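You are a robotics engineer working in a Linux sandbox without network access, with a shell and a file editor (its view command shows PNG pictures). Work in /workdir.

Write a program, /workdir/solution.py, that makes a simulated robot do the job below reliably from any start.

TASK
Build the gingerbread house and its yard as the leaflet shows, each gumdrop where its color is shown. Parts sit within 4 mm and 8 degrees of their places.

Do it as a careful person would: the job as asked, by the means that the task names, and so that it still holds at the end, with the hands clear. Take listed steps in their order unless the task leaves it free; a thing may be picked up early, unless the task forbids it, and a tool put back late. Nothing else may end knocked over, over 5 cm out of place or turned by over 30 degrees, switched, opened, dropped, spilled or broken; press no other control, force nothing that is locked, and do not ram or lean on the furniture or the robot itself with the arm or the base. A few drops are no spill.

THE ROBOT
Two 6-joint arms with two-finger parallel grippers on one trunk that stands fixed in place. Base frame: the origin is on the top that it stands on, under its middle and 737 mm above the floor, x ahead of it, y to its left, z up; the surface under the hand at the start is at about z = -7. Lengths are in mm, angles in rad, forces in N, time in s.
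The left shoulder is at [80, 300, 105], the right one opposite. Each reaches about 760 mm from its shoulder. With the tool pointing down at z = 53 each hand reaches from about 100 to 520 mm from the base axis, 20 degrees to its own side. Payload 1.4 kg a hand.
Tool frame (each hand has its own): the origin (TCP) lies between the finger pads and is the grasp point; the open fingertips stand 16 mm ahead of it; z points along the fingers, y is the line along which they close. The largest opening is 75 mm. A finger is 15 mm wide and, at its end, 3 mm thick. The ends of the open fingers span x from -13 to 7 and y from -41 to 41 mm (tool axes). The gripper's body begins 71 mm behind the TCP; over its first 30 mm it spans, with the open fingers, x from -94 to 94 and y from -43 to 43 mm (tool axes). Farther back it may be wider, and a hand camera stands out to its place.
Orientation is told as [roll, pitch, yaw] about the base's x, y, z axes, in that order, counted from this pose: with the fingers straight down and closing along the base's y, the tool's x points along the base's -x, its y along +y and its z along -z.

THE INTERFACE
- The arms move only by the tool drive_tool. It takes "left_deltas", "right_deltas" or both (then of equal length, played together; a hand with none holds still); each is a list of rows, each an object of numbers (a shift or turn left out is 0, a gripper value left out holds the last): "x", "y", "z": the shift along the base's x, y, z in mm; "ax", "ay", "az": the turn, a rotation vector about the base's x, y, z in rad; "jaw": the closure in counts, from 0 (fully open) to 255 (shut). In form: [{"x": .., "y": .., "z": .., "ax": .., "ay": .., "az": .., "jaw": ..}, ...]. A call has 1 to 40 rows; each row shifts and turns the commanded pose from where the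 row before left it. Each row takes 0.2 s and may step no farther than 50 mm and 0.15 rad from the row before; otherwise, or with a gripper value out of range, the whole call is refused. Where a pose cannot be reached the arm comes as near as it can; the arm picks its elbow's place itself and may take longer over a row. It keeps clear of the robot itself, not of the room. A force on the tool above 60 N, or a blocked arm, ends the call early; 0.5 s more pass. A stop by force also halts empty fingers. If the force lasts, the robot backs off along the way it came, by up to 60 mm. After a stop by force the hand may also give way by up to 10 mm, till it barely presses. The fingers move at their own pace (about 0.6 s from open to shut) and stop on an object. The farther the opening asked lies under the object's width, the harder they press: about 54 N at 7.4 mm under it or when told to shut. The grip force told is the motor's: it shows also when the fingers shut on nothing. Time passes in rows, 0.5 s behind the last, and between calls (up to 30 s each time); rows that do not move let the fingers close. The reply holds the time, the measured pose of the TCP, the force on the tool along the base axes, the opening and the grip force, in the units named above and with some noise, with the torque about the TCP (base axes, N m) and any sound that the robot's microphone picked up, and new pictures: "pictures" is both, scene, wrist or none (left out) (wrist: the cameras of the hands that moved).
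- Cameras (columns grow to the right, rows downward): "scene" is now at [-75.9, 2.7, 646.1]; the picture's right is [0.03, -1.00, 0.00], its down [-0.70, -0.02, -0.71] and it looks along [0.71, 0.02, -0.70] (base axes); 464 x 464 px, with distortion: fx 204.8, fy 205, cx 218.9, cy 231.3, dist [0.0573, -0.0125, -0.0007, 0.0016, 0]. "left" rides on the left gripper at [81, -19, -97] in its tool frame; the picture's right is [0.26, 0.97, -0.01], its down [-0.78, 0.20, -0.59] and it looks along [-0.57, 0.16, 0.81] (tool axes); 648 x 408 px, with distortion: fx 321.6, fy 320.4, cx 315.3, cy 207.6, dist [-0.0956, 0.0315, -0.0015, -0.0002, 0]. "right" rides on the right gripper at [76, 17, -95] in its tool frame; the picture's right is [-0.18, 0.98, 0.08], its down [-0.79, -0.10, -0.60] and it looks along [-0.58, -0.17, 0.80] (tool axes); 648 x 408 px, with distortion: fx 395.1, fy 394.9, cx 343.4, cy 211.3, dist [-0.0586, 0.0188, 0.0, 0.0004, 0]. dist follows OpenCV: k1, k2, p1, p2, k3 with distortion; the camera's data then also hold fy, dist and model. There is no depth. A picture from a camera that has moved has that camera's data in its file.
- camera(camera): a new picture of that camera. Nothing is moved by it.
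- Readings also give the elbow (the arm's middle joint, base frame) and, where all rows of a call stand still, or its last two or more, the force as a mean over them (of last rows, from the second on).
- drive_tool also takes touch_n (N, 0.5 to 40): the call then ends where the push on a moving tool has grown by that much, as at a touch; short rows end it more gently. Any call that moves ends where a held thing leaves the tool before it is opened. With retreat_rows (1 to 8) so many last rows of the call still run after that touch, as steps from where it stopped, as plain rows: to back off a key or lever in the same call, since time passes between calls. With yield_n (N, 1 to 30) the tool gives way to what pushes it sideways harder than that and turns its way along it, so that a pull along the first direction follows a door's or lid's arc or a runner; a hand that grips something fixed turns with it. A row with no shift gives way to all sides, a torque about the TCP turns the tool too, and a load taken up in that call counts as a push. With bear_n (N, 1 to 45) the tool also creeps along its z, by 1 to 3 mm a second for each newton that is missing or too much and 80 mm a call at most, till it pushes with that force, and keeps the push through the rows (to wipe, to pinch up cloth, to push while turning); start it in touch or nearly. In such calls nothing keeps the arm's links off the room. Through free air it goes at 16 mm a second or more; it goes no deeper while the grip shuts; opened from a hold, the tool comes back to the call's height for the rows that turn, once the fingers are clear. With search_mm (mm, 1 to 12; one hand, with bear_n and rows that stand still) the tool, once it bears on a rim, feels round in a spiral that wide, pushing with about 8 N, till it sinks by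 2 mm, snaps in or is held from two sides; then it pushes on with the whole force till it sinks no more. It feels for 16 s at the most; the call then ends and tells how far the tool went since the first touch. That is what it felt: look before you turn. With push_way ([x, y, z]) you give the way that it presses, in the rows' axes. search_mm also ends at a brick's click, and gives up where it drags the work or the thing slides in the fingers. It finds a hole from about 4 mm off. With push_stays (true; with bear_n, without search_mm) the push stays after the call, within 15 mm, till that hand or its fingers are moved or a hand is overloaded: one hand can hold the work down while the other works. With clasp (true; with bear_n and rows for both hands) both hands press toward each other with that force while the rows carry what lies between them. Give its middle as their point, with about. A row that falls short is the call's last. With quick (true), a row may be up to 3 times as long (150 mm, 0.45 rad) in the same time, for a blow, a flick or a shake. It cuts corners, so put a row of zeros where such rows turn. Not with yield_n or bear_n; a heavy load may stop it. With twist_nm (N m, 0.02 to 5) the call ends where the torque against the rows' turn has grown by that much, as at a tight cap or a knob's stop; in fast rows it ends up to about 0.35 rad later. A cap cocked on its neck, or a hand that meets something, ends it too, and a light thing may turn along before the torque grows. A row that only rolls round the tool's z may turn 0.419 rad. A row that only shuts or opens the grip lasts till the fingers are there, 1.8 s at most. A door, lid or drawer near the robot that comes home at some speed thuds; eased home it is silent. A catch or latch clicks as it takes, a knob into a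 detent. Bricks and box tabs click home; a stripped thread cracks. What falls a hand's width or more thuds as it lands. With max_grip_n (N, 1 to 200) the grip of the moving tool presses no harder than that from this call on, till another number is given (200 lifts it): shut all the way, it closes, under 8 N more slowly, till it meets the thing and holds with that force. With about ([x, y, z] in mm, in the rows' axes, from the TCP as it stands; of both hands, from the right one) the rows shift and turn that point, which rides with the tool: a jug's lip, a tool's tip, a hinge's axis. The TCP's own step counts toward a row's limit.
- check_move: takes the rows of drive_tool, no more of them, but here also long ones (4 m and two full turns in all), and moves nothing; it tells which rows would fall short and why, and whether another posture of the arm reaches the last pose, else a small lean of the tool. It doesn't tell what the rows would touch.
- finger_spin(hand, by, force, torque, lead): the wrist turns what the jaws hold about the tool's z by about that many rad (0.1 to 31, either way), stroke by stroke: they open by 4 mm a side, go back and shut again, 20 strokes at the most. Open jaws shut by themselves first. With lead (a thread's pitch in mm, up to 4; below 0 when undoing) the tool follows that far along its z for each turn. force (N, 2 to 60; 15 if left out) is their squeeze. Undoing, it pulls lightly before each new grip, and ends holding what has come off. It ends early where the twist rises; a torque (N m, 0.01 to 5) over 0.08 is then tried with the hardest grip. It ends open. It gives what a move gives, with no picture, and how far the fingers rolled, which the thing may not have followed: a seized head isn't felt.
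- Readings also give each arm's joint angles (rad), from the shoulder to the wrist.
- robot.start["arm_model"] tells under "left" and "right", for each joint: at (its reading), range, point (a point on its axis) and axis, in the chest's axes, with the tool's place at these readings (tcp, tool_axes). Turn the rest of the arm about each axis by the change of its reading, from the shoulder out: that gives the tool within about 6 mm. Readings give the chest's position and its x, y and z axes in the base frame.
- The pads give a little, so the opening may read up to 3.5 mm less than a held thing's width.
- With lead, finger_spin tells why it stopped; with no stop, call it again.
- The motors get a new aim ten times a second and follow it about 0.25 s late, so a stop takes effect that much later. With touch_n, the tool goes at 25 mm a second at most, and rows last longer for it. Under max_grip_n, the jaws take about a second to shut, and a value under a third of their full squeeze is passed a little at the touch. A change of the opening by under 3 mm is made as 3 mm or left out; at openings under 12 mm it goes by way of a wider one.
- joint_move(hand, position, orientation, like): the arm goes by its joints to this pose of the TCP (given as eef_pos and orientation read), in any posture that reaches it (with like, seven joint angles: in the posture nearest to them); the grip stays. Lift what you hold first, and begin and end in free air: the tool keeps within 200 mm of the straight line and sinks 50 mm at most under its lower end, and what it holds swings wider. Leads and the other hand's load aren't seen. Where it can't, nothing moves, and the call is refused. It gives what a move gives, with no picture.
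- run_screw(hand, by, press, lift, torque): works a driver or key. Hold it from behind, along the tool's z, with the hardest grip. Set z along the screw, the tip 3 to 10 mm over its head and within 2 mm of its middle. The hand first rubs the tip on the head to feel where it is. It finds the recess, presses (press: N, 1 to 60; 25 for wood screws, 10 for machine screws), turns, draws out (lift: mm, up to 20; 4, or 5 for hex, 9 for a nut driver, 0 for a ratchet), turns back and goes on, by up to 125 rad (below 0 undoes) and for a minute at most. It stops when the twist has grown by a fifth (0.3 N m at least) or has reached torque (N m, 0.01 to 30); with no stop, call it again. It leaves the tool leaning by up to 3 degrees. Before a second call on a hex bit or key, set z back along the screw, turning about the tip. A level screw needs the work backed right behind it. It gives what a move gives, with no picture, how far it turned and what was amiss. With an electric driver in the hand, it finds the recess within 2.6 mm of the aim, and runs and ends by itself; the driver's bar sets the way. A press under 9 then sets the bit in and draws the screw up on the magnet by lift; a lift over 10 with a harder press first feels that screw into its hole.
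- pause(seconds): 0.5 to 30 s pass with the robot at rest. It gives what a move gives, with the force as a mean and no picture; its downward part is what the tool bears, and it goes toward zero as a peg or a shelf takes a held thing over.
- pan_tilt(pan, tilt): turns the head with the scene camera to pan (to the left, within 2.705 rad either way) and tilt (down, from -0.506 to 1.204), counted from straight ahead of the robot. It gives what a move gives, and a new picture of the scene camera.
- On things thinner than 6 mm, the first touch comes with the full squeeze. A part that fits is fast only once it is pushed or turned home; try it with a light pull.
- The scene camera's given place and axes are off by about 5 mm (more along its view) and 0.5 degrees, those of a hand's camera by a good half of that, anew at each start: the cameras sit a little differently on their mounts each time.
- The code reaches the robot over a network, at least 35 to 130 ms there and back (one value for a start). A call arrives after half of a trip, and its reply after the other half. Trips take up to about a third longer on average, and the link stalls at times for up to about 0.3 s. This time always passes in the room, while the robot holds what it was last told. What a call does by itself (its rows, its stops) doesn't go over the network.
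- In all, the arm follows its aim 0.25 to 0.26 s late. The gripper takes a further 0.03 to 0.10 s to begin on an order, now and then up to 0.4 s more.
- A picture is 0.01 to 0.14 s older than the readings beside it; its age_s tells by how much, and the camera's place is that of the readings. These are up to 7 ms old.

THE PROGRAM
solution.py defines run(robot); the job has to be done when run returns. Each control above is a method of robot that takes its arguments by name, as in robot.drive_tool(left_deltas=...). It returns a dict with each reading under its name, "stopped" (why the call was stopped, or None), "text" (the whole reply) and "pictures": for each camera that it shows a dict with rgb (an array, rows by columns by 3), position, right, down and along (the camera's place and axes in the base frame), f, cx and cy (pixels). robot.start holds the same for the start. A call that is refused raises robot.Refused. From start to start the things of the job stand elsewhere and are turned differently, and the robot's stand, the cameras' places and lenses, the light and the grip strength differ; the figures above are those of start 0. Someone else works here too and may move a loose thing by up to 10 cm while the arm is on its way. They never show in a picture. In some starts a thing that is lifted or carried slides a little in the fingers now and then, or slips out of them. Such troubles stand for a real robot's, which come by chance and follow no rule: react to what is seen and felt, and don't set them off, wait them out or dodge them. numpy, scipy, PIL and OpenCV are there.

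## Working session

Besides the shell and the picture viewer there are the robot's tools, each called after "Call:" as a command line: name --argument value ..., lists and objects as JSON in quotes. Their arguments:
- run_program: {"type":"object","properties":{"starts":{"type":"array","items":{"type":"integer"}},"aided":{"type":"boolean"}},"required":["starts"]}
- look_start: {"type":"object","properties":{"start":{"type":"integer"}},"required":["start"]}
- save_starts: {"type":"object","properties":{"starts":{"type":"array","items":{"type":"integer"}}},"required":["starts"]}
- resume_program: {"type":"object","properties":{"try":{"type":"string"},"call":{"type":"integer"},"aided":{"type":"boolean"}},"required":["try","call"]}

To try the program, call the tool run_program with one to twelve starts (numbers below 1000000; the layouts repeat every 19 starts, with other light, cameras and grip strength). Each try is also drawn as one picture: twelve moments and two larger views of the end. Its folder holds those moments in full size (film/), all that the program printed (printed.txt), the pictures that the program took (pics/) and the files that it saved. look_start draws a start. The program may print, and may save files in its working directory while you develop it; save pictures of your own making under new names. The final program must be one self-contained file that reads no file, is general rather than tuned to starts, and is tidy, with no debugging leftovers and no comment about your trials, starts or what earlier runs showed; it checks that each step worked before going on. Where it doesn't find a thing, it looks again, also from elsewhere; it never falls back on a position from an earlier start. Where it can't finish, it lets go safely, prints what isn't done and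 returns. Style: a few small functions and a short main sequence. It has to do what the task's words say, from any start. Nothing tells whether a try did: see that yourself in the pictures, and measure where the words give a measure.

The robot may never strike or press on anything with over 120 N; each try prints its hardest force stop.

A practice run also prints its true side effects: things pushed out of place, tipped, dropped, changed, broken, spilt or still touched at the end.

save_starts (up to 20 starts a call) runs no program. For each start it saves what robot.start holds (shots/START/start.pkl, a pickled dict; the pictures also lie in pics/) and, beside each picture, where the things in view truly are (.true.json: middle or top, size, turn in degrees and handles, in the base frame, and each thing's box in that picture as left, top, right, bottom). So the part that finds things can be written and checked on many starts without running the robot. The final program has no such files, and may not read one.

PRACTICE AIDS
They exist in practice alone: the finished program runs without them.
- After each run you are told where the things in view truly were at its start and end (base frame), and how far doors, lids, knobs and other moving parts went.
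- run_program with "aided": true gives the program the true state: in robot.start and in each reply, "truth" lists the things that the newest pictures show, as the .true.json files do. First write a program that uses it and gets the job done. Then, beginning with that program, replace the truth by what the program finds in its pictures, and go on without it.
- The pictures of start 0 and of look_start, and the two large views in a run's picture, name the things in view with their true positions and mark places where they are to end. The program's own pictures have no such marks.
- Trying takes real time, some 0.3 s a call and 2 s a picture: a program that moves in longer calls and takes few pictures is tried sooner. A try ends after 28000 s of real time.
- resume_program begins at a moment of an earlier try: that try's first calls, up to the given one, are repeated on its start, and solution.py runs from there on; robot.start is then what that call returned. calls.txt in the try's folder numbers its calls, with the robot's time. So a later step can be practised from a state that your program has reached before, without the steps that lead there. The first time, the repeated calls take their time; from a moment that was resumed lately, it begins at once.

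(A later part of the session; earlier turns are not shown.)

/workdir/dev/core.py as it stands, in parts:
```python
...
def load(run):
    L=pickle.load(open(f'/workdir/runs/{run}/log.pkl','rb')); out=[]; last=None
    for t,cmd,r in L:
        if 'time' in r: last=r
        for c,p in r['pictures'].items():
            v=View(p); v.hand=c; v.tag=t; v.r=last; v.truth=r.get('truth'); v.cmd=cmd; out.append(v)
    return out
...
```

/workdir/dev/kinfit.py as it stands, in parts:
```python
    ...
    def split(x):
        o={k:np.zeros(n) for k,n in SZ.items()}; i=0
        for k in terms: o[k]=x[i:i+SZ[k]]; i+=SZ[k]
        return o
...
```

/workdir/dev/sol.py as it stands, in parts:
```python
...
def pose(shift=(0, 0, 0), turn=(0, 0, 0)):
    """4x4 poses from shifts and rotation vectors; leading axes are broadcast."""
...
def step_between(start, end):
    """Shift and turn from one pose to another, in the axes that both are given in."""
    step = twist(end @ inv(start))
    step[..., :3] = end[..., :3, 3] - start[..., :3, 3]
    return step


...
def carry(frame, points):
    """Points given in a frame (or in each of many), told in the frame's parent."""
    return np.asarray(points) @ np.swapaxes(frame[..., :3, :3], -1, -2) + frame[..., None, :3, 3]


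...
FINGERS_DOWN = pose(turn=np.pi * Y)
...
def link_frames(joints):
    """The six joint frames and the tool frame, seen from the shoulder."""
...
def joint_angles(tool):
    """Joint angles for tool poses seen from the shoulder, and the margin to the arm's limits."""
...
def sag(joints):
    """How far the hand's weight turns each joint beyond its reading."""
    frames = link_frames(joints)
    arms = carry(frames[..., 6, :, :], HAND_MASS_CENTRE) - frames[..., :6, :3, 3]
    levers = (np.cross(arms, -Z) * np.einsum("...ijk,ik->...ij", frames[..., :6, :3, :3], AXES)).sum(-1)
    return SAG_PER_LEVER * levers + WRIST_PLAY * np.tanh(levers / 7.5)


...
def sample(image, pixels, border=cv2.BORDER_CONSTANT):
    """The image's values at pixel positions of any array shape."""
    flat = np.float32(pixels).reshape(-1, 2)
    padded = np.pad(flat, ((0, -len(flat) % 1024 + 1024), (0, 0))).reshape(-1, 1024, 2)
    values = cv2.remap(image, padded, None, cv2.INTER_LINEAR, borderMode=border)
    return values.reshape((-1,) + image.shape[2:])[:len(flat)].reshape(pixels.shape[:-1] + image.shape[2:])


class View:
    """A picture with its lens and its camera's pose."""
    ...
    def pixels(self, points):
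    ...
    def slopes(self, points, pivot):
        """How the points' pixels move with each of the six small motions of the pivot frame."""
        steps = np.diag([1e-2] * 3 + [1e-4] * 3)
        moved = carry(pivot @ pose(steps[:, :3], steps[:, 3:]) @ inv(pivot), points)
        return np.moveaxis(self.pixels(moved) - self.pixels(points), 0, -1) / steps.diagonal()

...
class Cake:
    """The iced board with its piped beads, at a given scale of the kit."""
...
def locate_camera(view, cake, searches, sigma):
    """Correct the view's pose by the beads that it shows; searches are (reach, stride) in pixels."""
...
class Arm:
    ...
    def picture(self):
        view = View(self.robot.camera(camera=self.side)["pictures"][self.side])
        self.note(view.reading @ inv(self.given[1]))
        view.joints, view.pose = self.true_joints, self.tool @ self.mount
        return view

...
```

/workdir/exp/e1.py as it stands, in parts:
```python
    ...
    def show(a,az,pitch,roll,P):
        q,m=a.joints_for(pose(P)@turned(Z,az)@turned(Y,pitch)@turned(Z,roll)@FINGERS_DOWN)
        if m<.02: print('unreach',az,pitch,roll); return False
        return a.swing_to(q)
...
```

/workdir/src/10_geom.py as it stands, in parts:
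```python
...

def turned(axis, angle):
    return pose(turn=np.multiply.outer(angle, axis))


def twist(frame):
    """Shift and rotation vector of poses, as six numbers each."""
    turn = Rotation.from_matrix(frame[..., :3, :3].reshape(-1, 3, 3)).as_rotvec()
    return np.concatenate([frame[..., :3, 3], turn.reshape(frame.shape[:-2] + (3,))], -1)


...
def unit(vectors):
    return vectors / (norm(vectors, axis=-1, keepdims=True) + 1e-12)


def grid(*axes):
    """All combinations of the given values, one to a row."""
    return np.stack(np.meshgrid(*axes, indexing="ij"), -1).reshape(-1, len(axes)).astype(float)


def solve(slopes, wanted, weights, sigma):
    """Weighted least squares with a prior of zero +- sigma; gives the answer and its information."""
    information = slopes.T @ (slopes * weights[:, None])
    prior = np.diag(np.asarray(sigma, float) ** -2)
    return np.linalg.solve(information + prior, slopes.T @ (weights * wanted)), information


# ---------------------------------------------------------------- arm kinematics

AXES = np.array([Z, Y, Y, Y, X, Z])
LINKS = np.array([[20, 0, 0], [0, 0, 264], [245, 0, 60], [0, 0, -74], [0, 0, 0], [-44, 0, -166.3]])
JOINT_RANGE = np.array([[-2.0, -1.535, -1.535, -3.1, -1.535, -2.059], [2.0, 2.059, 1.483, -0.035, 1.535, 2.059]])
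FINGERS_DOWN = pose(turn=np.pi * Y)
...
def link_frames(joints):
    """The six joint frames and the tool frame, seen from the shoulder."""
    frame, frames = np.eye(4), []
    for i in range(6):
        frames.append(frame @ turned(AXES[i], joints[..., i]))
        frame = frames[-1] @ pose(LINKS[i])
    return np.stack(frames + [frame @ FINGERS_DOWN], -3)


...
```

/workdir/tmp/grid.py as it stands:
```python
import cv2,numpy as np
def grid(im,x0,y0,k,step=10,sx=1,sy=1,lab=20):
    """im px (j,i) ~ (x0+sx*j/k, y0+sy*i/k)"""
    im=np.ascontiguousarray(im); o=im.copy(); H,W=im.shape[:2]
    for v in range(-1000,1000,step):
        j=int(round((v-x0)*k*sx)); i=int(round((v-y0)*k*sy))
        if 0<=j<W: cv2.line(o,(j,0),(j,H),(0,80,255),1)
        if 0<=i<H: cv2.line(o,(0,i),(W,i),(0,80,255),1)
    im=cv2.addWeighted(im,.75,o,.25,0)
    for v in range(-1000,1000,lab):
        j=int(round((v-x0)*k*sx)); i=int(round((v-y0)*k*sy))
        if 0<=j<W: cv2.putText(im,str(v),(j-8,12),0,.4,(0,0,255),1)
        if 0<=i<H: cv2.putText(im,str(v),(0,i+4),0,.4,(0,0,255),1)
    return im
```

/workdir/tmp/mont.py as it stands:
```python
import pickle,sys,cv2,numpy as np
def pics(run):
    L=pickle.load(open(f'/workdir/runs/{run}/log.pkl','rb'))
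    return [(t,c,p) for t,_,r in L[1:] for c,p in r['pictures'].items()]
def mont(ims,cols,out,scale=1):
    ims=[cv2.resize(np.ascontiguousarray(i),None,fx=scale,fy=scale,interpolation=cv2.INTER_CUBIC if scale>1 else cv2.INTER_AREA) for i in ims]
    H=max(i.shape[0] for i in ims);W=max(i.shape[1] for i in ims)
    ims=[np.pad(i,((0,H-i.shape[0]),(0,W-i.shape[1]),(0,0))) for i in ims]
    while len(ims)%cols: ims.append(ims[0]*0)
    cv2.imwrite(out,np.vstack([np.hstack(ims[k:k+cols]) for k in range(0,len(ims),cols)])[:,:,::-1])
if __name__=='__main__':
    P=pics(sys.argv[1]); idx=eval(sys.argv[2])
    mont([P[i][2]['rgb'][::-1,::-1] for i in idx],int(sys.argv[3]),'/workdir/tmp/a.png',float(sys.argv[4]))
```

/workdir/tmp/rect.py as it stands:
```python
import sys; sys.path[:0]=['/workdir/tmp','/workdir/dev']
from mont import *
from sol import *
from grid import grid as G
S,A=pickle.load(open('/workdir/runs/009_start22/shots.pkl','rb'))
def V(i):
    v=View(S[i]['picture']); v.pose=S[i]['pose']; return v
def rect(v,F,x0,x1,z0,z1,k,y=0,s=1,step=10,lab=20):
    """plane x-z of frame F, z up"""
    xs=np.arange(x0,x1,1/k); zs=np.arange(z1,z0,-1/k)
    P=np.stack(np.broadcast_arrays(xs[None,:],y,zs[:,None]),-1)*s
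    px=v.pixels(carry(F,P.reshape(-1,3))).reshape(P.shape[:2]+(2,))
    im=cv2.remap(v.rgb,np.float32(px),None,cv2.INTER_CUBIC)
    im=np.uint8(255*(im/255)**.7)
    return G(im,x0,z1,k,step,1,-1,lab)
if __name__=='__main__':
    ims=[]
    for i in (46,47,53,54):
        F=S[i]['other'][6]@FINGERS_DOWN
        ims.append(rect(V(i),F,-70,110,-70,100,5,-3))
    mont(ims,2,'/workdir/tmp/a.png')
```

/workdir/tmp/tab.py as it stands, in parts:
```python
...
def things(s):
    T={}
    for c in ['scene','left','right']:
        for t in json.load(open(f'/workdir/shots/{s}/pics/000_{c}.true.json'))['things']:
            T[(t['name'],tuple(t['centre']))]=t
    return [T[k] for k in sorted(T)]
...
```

```bash
cd /workdir && cat > tmp/fr3.py <<'E'
import pickle,sys
sys.path[:0]=['/workdir/dev']
from sol import *
np.set_printoptions(precision=2,suppress=True,linewidth=220)
k=np.r_[1,1,1,1e3,1e3,1e3]
S,A=pickle.load(open('/workdir/runs/009_start22/shots.pkl','rb'))
for (side,sh,given,D),(base,mount,off,sc) in zip(pickle.load(open(f'/workdir/runs/011_start22/fr.pkl','rb')),A):
    c=np.array([d[0] for d in D])
    q=joint_angles(np.array([inv(sh)@View(d[3]).reading@inv(given[1]) for d in D]))[0]
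    F=lambda q:(base@link_frames(q+off+sag(q)))[:,6]
    C,Rd=F(c),F(q); M=[];Q=[]
    for d,T in zip(D,Rd):
        v=View(d[3]); v.pose=T@mount
        P=np.array([[x,y*(w),z] for y in (1,-1) for x,w,z in ((18,9,20),(-20,9,18),(-5,32,-50),(-80,36,-50),(-2,50,-70),(-90,50,-100),(-2,50,-100))])
        cv2.fillConvexPoly(v.free,cv2.convexHull(np.int32(v.pixels(carry(T,P)))),0)
        f=locate_camera(v,Cake(1.03),((16,2),(5,1)),[6]*3+[.06]*3); Q.append(f.quality); M.append(v.pose@inv(mount))
    M=np.array(M); P=pose((0,0,50))
    a=step_between(C@P,Rd@P)*k; b=step_between(C@P,M@P)*k
    print(side,np.mean(Q)); print('read-cmd',np.diff(a,axis=0).std(0)/1.41,a.std(0)); print('meas-cmd',np.diff(b,axis=0).std(0)/1.41,b.std(0)); print('meas-read',np.diff(b-a,axis=0).std(0)/1.41,(b-a).std(0),(b-a).mean(0))
    print(step_between(M[:1],M)[:,:3].T.round(1)); print(step_between(M[:1],C)[:,:3].T.round(1))
E
OMP_NUM_THREADS=1 python3 tmp/fr3.py
```

```text
left 0.5045025161985958
read-cmd [0.39 0.51 0.88 1.87 2.1  1.81] [0.98 1.4  1.62 2.87 2.92 3.58]
meas-cmd [0.48 0.52 0.89 1.94 2.17 1.73] [1.58 1.92 1.64 2.95 2.95 5.31]
meas-read [0.25 0.19 0.13 0.38 0.32 0.62] [0.79 0.58 0.17 0.51 0.36 1.99] [-1.09  2.98  2.05 -0.77  0.2   0.  ]
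[[  0.   -0.2  -0.2  -0.8   0.1   0.6  -0.2   0.6   0.9   1.2   0.2   0.5   1.1   1.1   1.    0.9   2.    1.6   2.    1.2   2.8   3.    2.2   2.5   1.9   1.5   1.3   1.6   1.5   2.1   2.1   2.4   2.4   1.9   1.7   1.6]
 [  0.    0.4   0.6   1.7   2.7   3.9   5.1   6.4   7.2   8.1   9.2   9.9  11.3  11.3  10.6  10.9   9.5   8.9   8.5   8.    5.8   5.8   3.5   2.    1.7   1.   -0.1  -0.5  -0.9  -1.7  -3.1  -3.6  -5.3  -7.2  -7.1  -7.5]
 [  0.   -3.3  -3.7  -4.9  -6.   -8.1 -10.8 -10.4 -11.4 -11.9 -13.3 -13.9 -14.6 -14.6 -14.7 -14.4 -11.  -11.6 -12.5 -12.   -9.3  -7.7  -6.5  -4.3  -6.   -5.2  -3.3  -3.8  -2.8  -2.4   0.2   1.8   1.4   4.4   4.8   4.3]]
[[  1.8   1.9   2.1   2.2   2.3   2.4   2.6   2.7   2.8   2.9   3.    3.1   3.2   3.1   3.    2.9   2.8   2.7   2.6   2.4   2.3   2.2   2.1   1.9   1.8   1.6   1.5   1.4   1.2   1.    0.9   0.7   0.6   0.4   0.2   0. ]
 [ -2.2  -1.1  -0.1   1.    2.    3.    4.1   5.1   6.2   7.2   8.3   9.3  10.4   9.3   8.3   7.2   6.2   5.1   4.1   3.    2.    1.   -0.1  -1.1  -2.2  -3.2  -4.2  -5.3  -6.3  -7.3  -8.4  -9.4 -10.4 -11.4 -12.5 -13.5]
 [ -7.   -7.9  -8.8  -9.7 -10.6 -11.4 -12.3 -13.2 -14.  -14.9 -15.8 -16.6 -17.5 -16.6 -15.8 -14.9 -14.  -13.2 -12.3 -11.4 -10.6  -9.7  -8.8  -7.9  -7.   -6.1  -5.2  -4.3  -3.4  -2.5  -1.6  -0.6   0.3   1.2   2.2   3.1]]
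right 0.65809988577911
read-cmd [0.46 0.51 0.36 1.83 2.4  1.9 ] [1.25 0.77 0.67 2.21 5.09 2.36]
meas-cmd [0.47 0.44 0.36 1.61 2.39 1.88] [1.59 0.92 0.65 2.11 5.58 3.37]
meas-read [0.16 0.21 0.07 0.46 0.58 0.62] [0.39 0.31 0.1  0.49 0.83 1.54] [ 0.26  0.06 -1.03  0.36 -2.74 -0.3 ]
[[ 0.   0.3 -1.1 -1.4 -2.4 -3.6 -4.3 -5.6 -5.6 -6.9 -6.9 -7.9 -7.9 -7.9 -7.9 -7.5 -6.3 -5.9 -5.1 -4.5 -4.5 -3.7 -3.3 -1.8 -0.7  0.2  0.4  0.9  1.9  2.6  3.7  3.9  5.1  6.1  7.3  7.7]
 [ 0.  -0.  -1.4 -1.  -0.8 -2.2 -2.3 -2.4 -2.4 -2.8 -2.8 -3.4 -3.4 -3.4 -3.4 -3.  -2.6 -1.6 -2.  -1.1 -1.1 -0.3 -0.8 -0.1  0.9  1.2  1.3  0.8  1.1  0.3  0.8  0.6  1.4  2.   2.5  2.3]
 [ 0.  -1.  -2.4 -2.4 -2.5 -2.2 -2.6 -3.4 -3.4 -4.2 -4.2 -5.  -5.  -5.  -4.9 -4.8 -3.8 -3.9 -4.  -3.5 -3.5 -3.7 -3.7 -2.2 -0.5 -0.7 -0.4 -0.3  0.1  0.2 -0.   0.   1.1  1.2  1.8  2.4]]
[[  0.2  -0.6  -1.5  -2.4  -3.3  -4.1  -5.   -5.9  -6.8  -7.6  -8.5  -9.4 -10.3  -9.4  -8.5  -7.6  -6.8  -5.9  -5.   -4.1  -3.3  -2.4  -1.5  -0.6   0.2   1.1   2.    2.9   3.7   4.6   5.5   6.4   7.3   8.1   9.    9.9]
 [ -0.1  -0.3  -0.4  -0.6  -0.7  -0.9  -1.   -1.2  -1.4  -1.6  -1.7  -1.9  -2.1  -1.9  -1.7  -1.6  -1.4  -1.2  -1.   -0.9  -0.7  -0.6  -0.4  -0.3  -0.1   0.1   0.2   0.3   0.5   0.6   0.8   0.9   1.    1.2   1.3   1.5]
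 [  0.1  -0.2  -0.6  -0.9  -1.3  -1.6  -2.   -2.3  -2.6  -3.   -3.3  -3.6  -3.9  -3.6  -3.3  -3.   -2.6  -2.3  -2.   -1.6  -1.3  -0.9  -0.6  -0.2   0.1   0.5   0.8   1.2   1.6   1.9   2.3   2.7   3.1   3.5   3.9   4.3]]
```

```bash
cd /workdir && mkdir -p old && cp -r src exp old/ && cp dev/sol.py dev/sol_old.py && sed -i 's/from sol import/from sol_old import/' tmp/rect.py && cat > tmp/r4.py <<'E'
from rect import *
# finger sections: z, rear x, front x, thickness
FS=np.array([(-16,-5,8,3),(-2,-6,21,5.5),(8,-6.5,30,9),(22,-7,44,16),(36,-7.5,62,23),(48,-8,92,29),(62,-8,94,33)],float)
def draw(v,H,o):
    im=np.uint8(255*(v.rgb/255)**.5); im=cv2.resize(im,None,fx=1.4,fy=1.4)
    for sg in (1,-1):
        R=np.array([[(x,sg*(o/2+y),z) for x,y in ((a,0),(b,0),(b,t),(a,t))] for z,a,b,t in FS])
        px=np.int32((v.pixels(carry(H,R.reshape(-1,3))).reshape(-1,4,2)+.5)*1.4)
        cv2.polylines(im,list(px),True,(0,255,0)); cv2.polylines(im,list(np.ascontiguousarray(px.transpose(1,0,2))),False,(255,0,0))
    return im[::-1,::-1]
ims=[draw(V(i),S[i]['tool']@FINGERS_DOWN,S[i]['opening']) for i in (22,42,26,46)]+[draw(V(i),S[i]['other'][6]@FINGERS_DOWN,S[i]['oopen']) for i in (18,37)]
mont(ims,2,'/workdir/tmp/a.png')
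E
cd tmp; python3 r4.py
```

```text
(no output)
```

View /workdir/tmp/a.png

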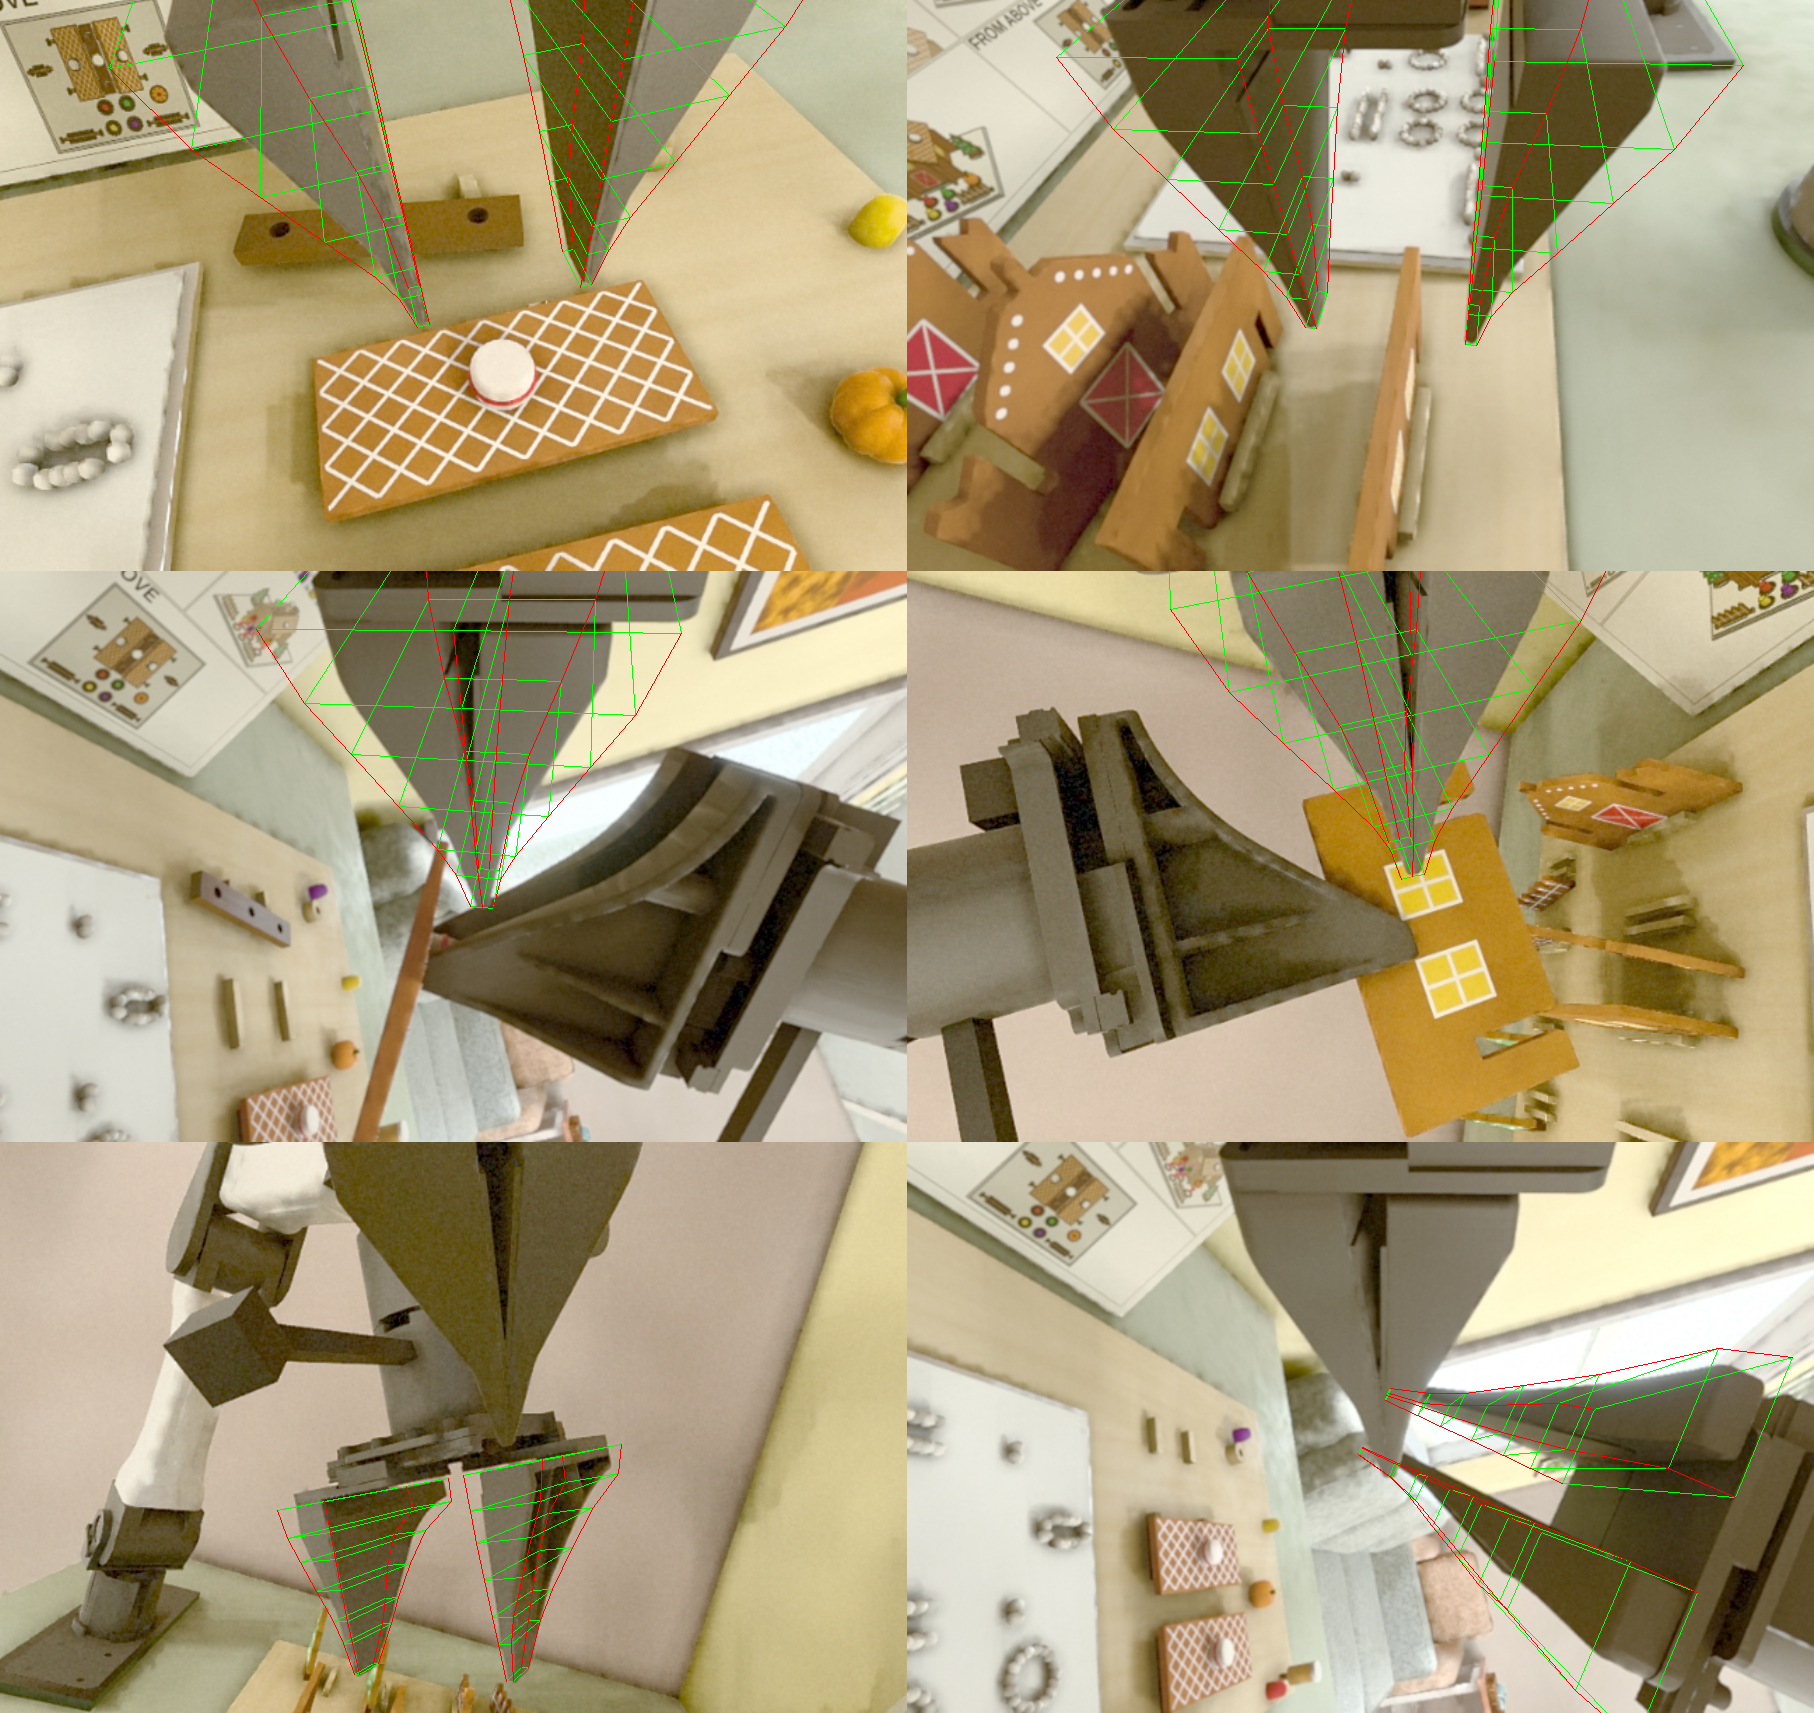

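```bash
cd /workdir && python3 - <<'E'
import re
p='src/10_geom.py'; s=open(p).read()
s=s.replace('''def twist(frame):''','''def sized(frames, factor):
    """The same poses with their shifts multiplied by a factor."""
    frames = np.array(frames)
    frames[..., :3, 3] *= factor
    return frames


def twist(frame):''')
s=s.replace('''def turned(axis, angle):
    return pose(turn=np.multiply.outer(angle, axis))
''','''def turned(axis, angle):
    """Poses turned about a unit axis by each of the angles."""
    cross, angle = np.pad(np.cross(np.eye(3), axis), (0, 1)), np.asarray(angle)[..., None, None]
    return np.eye(4) + np.sin(angle) * cross + (1 - np.cos(angle)) * (cross @ cross)
''')
s=s.replace('''

# ---------------------------------------------------------------- arm kinematics
''','''

def cheapest(costs, surcharge):
    """Index and value of the least cost plus surcharge; the surcharge is reckoned only where it can matter."""
    order, best, least = np.argsort(costs), None, np.inf
    for chunk in np.array_split(order, len(order) // 48 + 1):
        chunk = chunk[costs[chunk] < least]
        if not len(chunk):
            break
        totals = costs[chunk] + surcharge(chunk)
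        if totals.min() < least:
            best, least = chunk[totals.argmin()], totals.min()
    return best, least


def barred(condition):
    return np.where(condition, np.inf, 0.0)


# ---------------------------------------------------------------- arm kinematics
''')
s=s.replace("frame = frames[-1] @ pose(LINKS[i])","frame = frames[-1] @ LINK_POSES[i]")
s=s.replace("JOINT_RANGE = ","LINK_POSES = pose(LINKS)\nJOINT_RANGE = ")
open(p,'w').write(s)
E
cat > src/15_shape.py <<'E'
# ---------------------------------------------------------------- shapes

GINGER, WHITE, RED, YELLOW, GREEN, PURPLE, ORANGE, CHOCOLATE, WAFER, WOOD, GREY = range(11)
PIXELS_PER_MM = 4


def walk(ring, spacing):
    """Evenly spread points on a counterclockwise ring, with outward normals and the lengths they stand for."""
    found = []
    for start, end in zip(ring, np.roll(ring, -1, 0)):
        length = norm(end - start)
        count = int(length / spacing) + 1
        points = start + np.outer(np.arange(0.5, count) / count, end - start)
        found.append(np.c_[points, np.tile([*unit(end - start)[::-1] * (1, -1), length / count], (count, 1))])
    found = np.vstack(found)
    return found[:, :2], found[:, 2:4], found[:, 4]


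def table(*columns):
    """Rows of numbers from columns that are arrays, or constants for all rows."""
    count = len(columns[0])
    return np.hstack([np.broadcast_to(column, (count, np.shape(np.atleast_1d(column))[-1])) for column in columns])


class Solid:
    """A body made from flat rings.

    Rows of skin: point, normal, area, colour.
    Rows of edges: point, the normals on both sides, tangent, and the colour inside."""

    def __init__(self, rings, frame):
        self.rings, self.frame = [np.array(ring, float) for ring in rings], frame
        self.corner = self.rings[0].min(0) - 70
        self.canvas = np.zeros(np.int32((np.ptp(self.rings[0], axis=0) + 140) * PIXELS_PER_MM)[::-1], np.uint8)
        inside = cv2.fillPoly(self.canvas.copy(), [self.fixed_point(ring) for ring in self.rings], 1, shift=4)
        self.field = (cv2.distanceTransform(1 - inside, cv2.DIST_L2, 5) + inside
                      - cv2.distanceTransform(inside, cv2.DIST_L2, 5)) / PIXELS_PER_MM

    def on_canvas(self, flat):
        return (np.asarray(flat) - self.corner) * PIXELS_PER_MM

    def fixed_point(self, flat):
        return np.int32(np.round(self.on_canvas(flat) * 16))

    def placed(self, rows, vectors):
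        """Rows that begin with a point and so many vectors, told in the shape's frame."""
        rows = np.vstack(rows)
        rows[:, :3 + 3 * vectors] = (rows[:, :3 + 3 * vectors].reshape(-1, 3) @ self.frame[:3, :3].T).reshape(len(rows), -1)
        rows[:, :3] += self.frame[:3, 3]
        return rows


class Slab(Solid):
    """An outline with holes, extruded along its frame's z; marks are painted on the faces named by sides."""

    def __init__(self, rings, thickness, colour, frame, marks=(), sides=(1, -1), spacing=2.0):
        super().__init__(rings, frame)
        self.half, paint = thickness / 2, self.canvas + colour
        for shade, width, points in marks:
            if width:
                cv2.polylines(paint, [self.fixed_point(points)], True, shade, round(width * PIXELS_PER_MM) - 1, shift=4)
            else:
                cv2.fillPoly(paint, [self.fixed_point(points)], shade, shift=4)
        spots = grid(*map(np.arange, self.rings[0].min(0) + 0.7, self.rings[0].max(0), [spacing] * 2))
        spots = spots[sample(self.field, self.on_canvas(spots)) < -0.4]
        shades = paint[tuple(np.int32(self.on_canvas(spots).round()).T[::-1])][:, None]
        skin = [table(spots, side * self.half, side * Z, spacing ** 2, shades if side in sides else colour) for side in (1, -1)]
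        edges = [self.piping(paint == WHITE, side) for side in sides if marks]
        for ring in self.rings:
            points, normals, lengths = walk(ring, spacing)
            turns = walk(ring, np.inf)[1]
            for side in (1, -1):
                edges.append(table(points, side * self.half, side * Z, normals, 0, normals[:, ::-1] * (-1, 1), 0, colour))
                edges.append(table(ring, side * self.half / 3, turns, 0, np.roll(turns, 1, 0), 0, Z, colour))
                skin.append(table(points, side * self.half / 2, normals, 0, lengths[:, None] * self.half, colour))
        self.skin, self.edges = self.placed(skin, 1), self.placed(edges, 3)

    def piping(self, white, side):
        """Edges of the white icing on one face; their second normal points away from the white."""
        white = np.uint8(white)
        columns, rows = np.vstack(cv2.findContours(white, cv2.RETR_LIST, cv2.CHAIN_APPROX_NONE)[0])[::11, 0].T
        away = -unit(np.dstack(np.gradient(cv2.GaussianBlur(np.float32(white), (0, 0), 2)))[rows, columns, ::-1])
        points = np.c_[columns, rows] / PIXELS_PER_MM + self.corner + away * 0.5 / PIXELS_PER_MM
        return table(points, side * (self.half + 0.1), side * Z, away * 1e-3, side, away[:, ::-1] * (-1, 1), 0, WHITE)

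    def distance(self, points):
        across, along = sample(self.field, self.on_canvas(points[..., :2])), abs(points[..., 2]) - self.half
        return np.hypot(across.clip(0), along.clip(0)) + np.maximum(across, along).clip(max=0)


class Spun(Solid):
    """A profile of radii and heights, spun round its frame's z."""

    def __init__(self, profile, colour, frame=np.eye(4)):
        super().__init__([mirrored(profile)], frame)
        points, normals, lengths = walk(self.rings[0], 2.0)
        turns, step = walk(self.rings[0], np.inf)[1], np.pi / 16
        skin, edges = [], []
        for angle in np.arange(0, np.pi, step):
            left, here, right = ([[np.cos(a), np.sin(a), 0], Z] for a in (angle - step / 2, angle, angle + step / 2))
            areas = (lengths * abs(points[:, 0]) * step)[:, None]
            skin.append(table(points @ here, normals @ here, areas, colour))
            edges.append(table(points @ here, normals @ left, normals @ right, normals[:, ::-1] * (-1, 1) @ here, colour))
            edges.append(table(self.rings[0] @ here, turns @ here, np.roll(turns, 1, 0) @ here, np.cross(*here), colour))
        self.skin, self.edges = self.placed(skin, 1), self.placed(edges, 3)

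    def distance(self, points):
        return sample(self.field, self.on_canvas(np.stack([norm(points[..., :2], axis=-1), points[..., 2]], -1)))


class Shape:
    """Solids that are joined into one thing."""

    def __init__(self, *solids):
        self.solids = solids
        skin, edges = np.vstack([solid.skin for solid in solids]), np.vstack([solid.edges for solid in solids])
        self.low, self.high = edges[:, :3].min(0), edges[:, :3].max(0)
        self.middle = (self.low + self.high) / 2
        self.skin = np.random.default_rng(0).permutation(skin[self.distance(skin[:, :3] + 0.8 * skin[:, 3:6]) > 0.2])
        self.edges = edges[self.distance(edges[:, :3] + unit(edges[:, 3:6] + edges[:, 6:9])) > 0.2]

    def distance(self, points):
        return np.min([solid.distance(carry(inv(solid.frame), points)) for solid in self.solids], 0)

    def hides(self, points, eye):
        """Whether the shape lies between each point and the eye."""
        ways = unit(eye - points) + 1e-9
        crossings = (np.array([self.low, self.high])[:, None] - points) / ways
        enter = crossings.min(0).max(1).clip(0.5)
        leave = np.minimum(crossings.max(0).min(1), norm(eye - points, axis=1))
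        hit = enter < leave
        if hit.any():
            depths = np.linspace(enter[hit], leave[hit], 18)[1:-1, :, None]
            hit[hit] = self.distance(points[hit] + depths * ways[hit]).min(0) < -0.3
        return hit

    def contour(self, eye):
        """The edges that show from the eye: points, tangents, outward vectors (zero on creases) and colours."""
        points, first, second, tangents, colours = np.split(self.edges, [3, 6, 9, 12], 1)
        ways = unit(eye - points)
        facing, bend = np.array([(first * ways).sum(1), (second * ways).sum(1)]), (first * second).sum(1)
        rim = facing.prod(0) < 0
        crease, mark = (facing.min(0) > 0.12) & (bend < 0.6), (facing.min(0) > 0.3) & (bend > 0.99999) & (first != second).any(1)
        keep = rim | crease | mark
        outward = rim[:, None] * (first + second) + mark[:, None] * unit(second - first)
        return points[keep], tangents[keep], outward[keep], np.int32(colours[keep, 0])


class Thing:
    """A shape at a pose."""

    def __init__(self, shape, frame=np.eye(4)):
        self.shape, self.pose = shape, frame

    @property
    def middle(self):
        return carry(self.pose, self.shape.middle)[0]

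    def hides(self, points, eye):
        return self.shape.hides(carry(inv(self.pose), points), carry(inv(self.pose), eye)[0])


def clearance(things, centres, radii, enough=25.0):
    """The least gap between each set of balls and the things, told up to a gap that is enough."""
    gaps = np.full(centres.shape[:-1], enough)
    radii = np.broadcast_to(radii, gaps.shape)
    for thing in things:
        local = carry(inv(thing.pose), centres)
        beyond = abs(local - thing.shape.middle) - (thing.shape.high - thing.shape.middle)
        near = np.maximum.reduce(np.moveaxis(beyond, -1, 0).copy()) < radii + enough
        if near.any():
            gaps[near] = np.minimum(gaps[near], thing.shape.distance(local[near]) - radii[near])
    return gaps.min(-1)


def mirrored(half):
    """A ring from its right half, given from the bottom up."""
    return np.r_[half, np.multiply(half, (-1, 1))[::-1]]


def rectangle(x, y, half_x, half_y):
    return mirrored([(half_x, -half_y), (half_x, half_y)]) + (x, y)


def hole(x, radius):
    angles = np.arange(16) * np.pi / 8
    return np.c_[x + radius * np.sin(angles), radius * np.cos(angles)]


class Block(Shape):
    """A plain box between two corners that only has to be kept clear of."""

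    def __init__(self, low, high):
        self.low, self.high = np.array(low, float), np.array(high, float)
        self.middle = (self.low + self.high) / 2

    def distance(self, points):
        beyond = abs(points - self.middle) - (self.high - self.middle)
        return norm(beyond.clip(0), axis=-1) + beyond.max(-1).clip(max=0)


E
cat > src/20_view.py <<'E'
# ---------------------------------------------------------------- pictures

class View:
    """A picture, freed of its lens's distortion, with its camera's pose."""

    def __init__(self, picture):
        axes = Rotation.from_matrix(np.transpose([picture["right"], picture["down"], picture["along"]]))
        self.pose = self.reading = pose(picture["position"], axes.as_rotvec())
        self.lens = np.array([[picture["f"], 0, picture["cx"]], [0, picture.get("fy", picture["f"]), picture["cy"]], Z])
        size, distortion = picture["rgb"].shape[1::-1], np.array(picture.get("dist", np.zeros(5)), float)
        source = cv2.initUndistortRectifyMap(self.lens, distortion, None, self.lens, size, cv2.CV_32FC2)[0]
        self.rgb = cv2.remap(picture["rgb"], source, None, cv2.INTER_CUBIC, borderMode=cv2.BORDER_REPLICATE)
        self.log = np.log(cv2.GaussianBlur(np.float32(self.rgb), (0, 0), 0.7) + 10)
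        self.free = np.pad(np.float32(((source > 0) & (source < size)).all(2))[3:-3, 3:-3], 3)
        self.things = []

    @property
    def eye(self):
        return self.pose[:3, 3]

    def pixels(self, points, frame=np.eye(4)):
        """Where points that are given in a frame (or in each of many) show."""
        matrix = (self.lens @ (inv(self.pose) @ frame)[..., :3, :]).astype(points.dtype)
        seen = matrix[..., :3] @ np.swapaxes(points, -1, -2) + matrix[..., 3:]
        return np.swapaxes(seen[..., :2, :] / np.maximum(seen[..., 2:, :], 1e-3), -1, -2)

    def slopes(self, points, pivot):
        """How the points' pixels move with each of the six small motions of the pivot frame."""
        steps = np.diag([1e-2] * 3 + [1e-4] * 3)
        moved = self.pixels(points, pivot @ pose(steps[:, :3], steps[:, 3:]) @ inv(pivot))
        return np.moveaxis(moved - self.pixels(points), 0, -1) / steps.diagonal()

    def cover(self, corners):
        """Mark the picture as hidden behind a convex body."""
        corners = corners[(corners - self.eye) @ self.pose[:3, 2] > 8]
        if len(corners):
            outline = cv2.convexHull(np.int32(self.pixels(corners).round()))
            cv2.fillConvexPoly(self.free, outline, 0)
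            cv2.polylines(self.free, [outline], True, 0, 7)

    def shows(self, points, things=()):
        """Whether each point is in the picture, and hidden neither by a hand nor by one of the things."""
        shown = sample(self.free, self.pixels(points)) > 0.99
        for thing in things:
            shown[shown] = ~thing.hides(points[shown], self.eye)
        return shown


E
python3 - <<'E'
p='/workdir/src/10_geom.py'; s=open(p).read()
s=s.replace('''def solve(slopes''','''def sample(image, pixels):
    """The image's values at pixel positions of any array shape."""
    count = pixels.size // 2
    padded = np.zeros((count // 1024 + 1, 1024, 2), np.float32)
    padded.reshape(-1, 2)[:count].reshape(pixels.shape)[:] = pixels
    values = cv2.remap(image, padded, None, cv2.INTER_LINEAR, borderMode=cv2.BORDER_REPLICATE)
    return values.reshape((-1,) + image.shape[2:])[:count].reshape(pixels.shape[:-1] + image.shape[2:])


def solve(slopes''')
open(p,'w').write(s)
E
python3 - <<'E'
import pickle,numpy as np
np.set_printoptions(precision=3,suppress=True)
S,A=pickle.load(open('/workdir/runs/009_start22/shots.pkl','rb'))
print(np.linalg.inv(A[0][0])@A[1][0], np.linalg.norm(A[0][0][:3,3]/A[0][3]-A[1][0][:3,3]/A[1][3]))
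import json
for t in json.load(open('/workdir/shots/22/pics/000_scene.true.json'))['things']: print({k:v for k,v in t.items() if k!='box'})
E
sed -n 1,80p dev/kinfit2.py
```

```text
[[   1.       0.003   -0.001   26.572]
 [  -0.003    1.       0.001 -601.139]
 [   0.001   -0.001    1.       0.683]
 [   0.       0.       0.       1.   ]] 588.0713803823766
{'name': 'gingerbread gable', 'centre': [369.0, 129.0, 59.0], 'size': [131.0, 6.0, 110.0], 'yaw': 74.0, 'tilt': 0, 'foot_top_z': [4.0, 114.0]}
{'name': 'gingerbread wall', 'centre': [257.0, 138.0, 36.0], 'size': [119.0, 6.0, 65.0], 'yaw': 85.0, 'tilt': 0, 'foot_top_z': [4.0, 69.0]}
{'name': 'gingerbread fence', 'centre': [407.0, 273.0, 20.0], 'size': [65.0, 6.0, 32.0], 'yaw': 86.0, 'tilt': 0, 'foot_top_z': [4.0, 35.0]}
{'name': 'gingerbread tree', 'centre': [250.0, 285.0, 39.0], 'size': [44.0, 6.0, 71.0], 'yaw': 99.0, 'tilt': 0, 'foot_top_z': [4.0, 75.0]}
{'name': 'gingerbread roof', 'centre': [219.0, -345.0, 22.0], 'size': [123.0, 56.0, 19.0], 'yaw': 84.0, 'tilt': 0, 'foot_top_z': [13.0, 31.0]}
{'name': 'gingerbread gable', 'centre': [464.0, 121.0, 59.0], 'size': [131.0, 6.0, 110.0], 'yaw': 85.0, 'tilt': 0, 'foot_top_z': [4.0, 114.0]}
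{'name': 'gingerbread wall', 'centre': [326.0, 132.0, 36.0], 'size': [119.0, 6.0, 65.0], 'yaw': 85.0, 'tilt': 0, 'foot_top_z': [4.0, 69.0]}
{'name': 'gingerbread fence', 'centre': [451.0, 272.0, 20.0], 'size': [65.0, 6.0, 32.0], 'yaw': 97.0, 'tilt': 0, 'foot_top_z': [4.0, 35.0]}
{'name': 'gingerbread tree', 'centre': [314.0, 253.0, 39.0], 'size': [44.0, 6.0, 71.0], 'yaw': 97.0, 'tilt': 0, 'foot_top_z': [4.0, 75.0]}
{'name': 'gingerbread roof', 'centre': [297.0, -351.0, 22.0], 'size': [123.0, 56.0, 19.0], 'yaw': 86.0, 'tilt': 0, 'foot_top_z': [13.0, 31.0]}
{'name': 'chocolate ridge', 'centre': [383.0, -327.0, 17.0], 'size': [119.0, 22.0, 9.0], 'yaw': 74.0, 'tilt': 0, 'foot_top_z': [13.0, 21.0]}
{'name': 'wafer chimney', 'centre': [161.0, -491.0, 25.0], 'size': [21.0, 21.0, 43.0], 'yaw': 3.0, 'tilt': 0, 'foot_top_z': [4.0, 46.0]}
{'name': 'red gumdrop', 'centre': [158.0, -461.0, 13.0], 'size': [17.0, 17.0, 19.0], 'yaw': -49.0, 'tilt': 0, 'foot_top_z': [4.0, 22.0]}
{'name': 'purple gumdrop', 'centre': [420.0, -482.0, 13.0], 'size': [17.0, 17.0, 19.0], 'yaw': -32.0, 'tilt': 0, 'foot_top_z': [4.0, 22.0]}
{'name': 'pastry work board', 'centre': [336.0, -107.0, 4.0], 'size': [873.0, 327.0, 25.0], 'yaw': -95.0, 'tilt': 0, 'foot_top_z': [-8.0, 17.0]}
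{'name': 'iced cake board', 'centre': [301.0, -104.0, 12.0], 'size': [268.0, 228.0, 16.0], 'yaw': -95.0, 'tilt': 0, 'foot_top_z': [4.0, 20.0]}
from kinfit import *
p,out=pickle.load(open('poses.pkl','rb'))
S=[]
for run in ('006_start21','006_start8','006_start36'):
    for h in SG:
        D=[d for d in out if d['run']==run and d['hand']==h]; M=prep(D,h); D=[d for d in D[1:] if d['score']>.44]
        for d in D: d['L']=np.linalg.cholesky(inv(inv(d['H']/30)+np.diag([.1,.1,.1,3e-4,3e-4,3e-4])**2)).T; d['F']=chain(h,d['q'])
        S.append((h,M,D))
def errs(k,x,g):
    h,M,D=S[k]; E=[];Z=[]
    for d in D:
        F=d['F']; c=app(F[-1],g[:3]*10+[-30,0,-100])
        t=np.array([np.cross(c-F[i][:3,3],[0,0,-1])@(F[i][:3,:3]@AX[i]) for i in range(6)])
        q=d['q']+.01*(x[13:19]+g[3:9]*t/100+g[9:15]*d['dir']+g[15:21]*np.tanh(t/(5*np.exp(g[21]))-g[22]*d['dir']))
        T=inv(d['W']@pose(x[:3],x[3:6]*.01))@chain(h,q)[-1]@M@pose(x[7:10],x[10:13]*.01)
        Tm=d['T'].copy(); Tm[:3,3]*=d['s']*(1+.01*x[6]); E.append(d['L']@vec(inv(Tm)@T)); Z.append((T@inv(M)-Tm@inv(M))[:3,3])
    return np.concatenate(E),np.array(Z)
sx=np.array([8,8,8,2,2,1,1,3,3,3,.5,.5,.5,3,3,3,3,3,3]); 
for name,sg in (('all',[3,3,3]+[1]*6+[.3]*12+[1,1]),('nogs',[3,3,3]+[1]*6+[.3]*6+[1e-4]*8),('tanh',[3,1e-3,3]+[1]*6+[.3]+[1e-4]*8+[.3]*3+[1,1])):
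  sg=np.array(sg); X=np.zeros((6,19)); g=np.zeros(23); g[18:21]=.1*(sg[18]>.1)
  for it in range(4):
    rows=[];rr=[]
    for k in range(6):
        r=errs(k,X[k],g)[0]; J=np.zeros((len(r),6*19+23))
        for i in range(19): J[:,k*19+i]=(errs(k,X[k]+1e-3*np.eye(19)[i],g)[0]-r)/1e-3
        for i in range(23): J[:,114+i]=(errs(k,X[k],g+1e-3*np.eye(23)[i])[0]-r)/1e-3
        rows.append(J); rr.append(r)
    sa=np.r_[np.tile(sx,6),sg]; J=np.vstack(rows+[np.diag(1/sa)]); r=np.concatenate(rr+[np.r_[X.ravel(),g]/sa]); w=np.ones(len(r))
    for _ in range(8): d=-np.linalg.solve(J.T@(J*w[:,None]),J.T@(w*r)); w=1/np.sqrt(1+(r+J@d)**2/2)
    X+=d[:114].reshape(6,19); g+=d[114:]
  Z=np.vstack([errs(k,X[k],g)[1] for k in range(6)])
  print(name,round((2*(np.sqrt(1+(r+J@d)**2/2)-1)).sum()),g[:3],g[3:9],g[9:15],g[15:],Z.std(0),1.48*np.median(abs(Z),0))
print(X)
pickle.dump([(h,M@pose(x[7:10],x[10:13]*.01)) for (h,M,D),x in zip(S,X)],open('mounts.pkl','wb'))
```

```bash
cd /workdir && python3 - <<'E'
import pickle,numpy as np
np.set_printoptions(precision=3,suppress=True)
S,A=pickle.load(open('/workdir/runs/009_start22/shots.pkl','rb'))
for a,y in zip(A,(300,-300)):
    T=np.linalg.inv(a[0]); print(T[:3,3]+[60,y,105],T[1,0],T[0,2],T[2,1],a[2])
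E
cd dev; OMP_NUM_THREADS=1 timeout 500 python3 - <<'E'
s=open('kinfit2.py').read().replace("(('all',[3,3,3]+[1]*6+[.3]*12+[1,1]),('nogs',[3,3,3]+[1]*6+[.3]*6+[1e-4]*8),('tanh'","(('tanh'").replace("+[1,1])):","+[1,1]),):")
exec(s)
E
```

```text
[ 315.524 -107.027    9.726] -0.0824871279229876 0.01717645053908992 -0.005461842920162235 [ 0.005  0.001  0.001 -0.061 -0.014  0.063]
[ 288.2   -105.031    8.987] -0.07924943164005449 0.018462264100985407 -0.004330169319399899 [ 0.009  0.004  0.011  0.031 -0.022 -0.015]
tanh 233 [-1.34  0.   -3.13] [0.   0.24 0.04 0.52 0.18 0.02] [-0.21 -0.    0.   -0.   -0.   -0.  ] [0.   0.   0.   0.26 0.33 0.38 0.41 0.12] [0.45 0.46 0.49] [0.28 0.28 0.33]
[[  0.7   -1.43  -6.4    0.     2.17   0.02  -0.71  -1.58  -2.73  -2.09  -0.14  -0.04   0.05  -0.01   0.68   0.31  -1.98  -0.88  -0.29]
 [ -0.74   1.04  -5.87   0.62   2.19  -0.01  -0.72   2.92  -0.11  -2.09  -0.81   0.13  -0.    -0.56   0.85   0.17  -0.5    1.72   0.31]
 [-10.26  -3.59   1.16  -0.63   1.37   0.25  -0.82  -1.95  -0.79   4.22  -0.4    0.27   0.11   2.41  -0.25  -0.     4.76  -5.16   6.31]
 [-13.38   0.13   0.08   0.26   1.39  -0.48  -0.83  -0.81  -1.08   6.19  -0.56   0.33   0.32   0.45  -0.32   0.25   4.65  -1.19   0.79]
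 [ -5.49   3.21  -6.65  -0.35   2.53   0.14  -0.29  -0.3   -1.53   4.75  -0.63  -0.05  -0.07  -0.03   0.34   2.26   0.52  -0.98   2.19]
 [ -0.3    6.71  -0.74   0.13   1.22  -0.22  -0.25  -0.14   0.8   -0.27   0.54  -0.06   0.06  -0.19   0.31  -0.98   2.57  -0.12  -2.07]]
```

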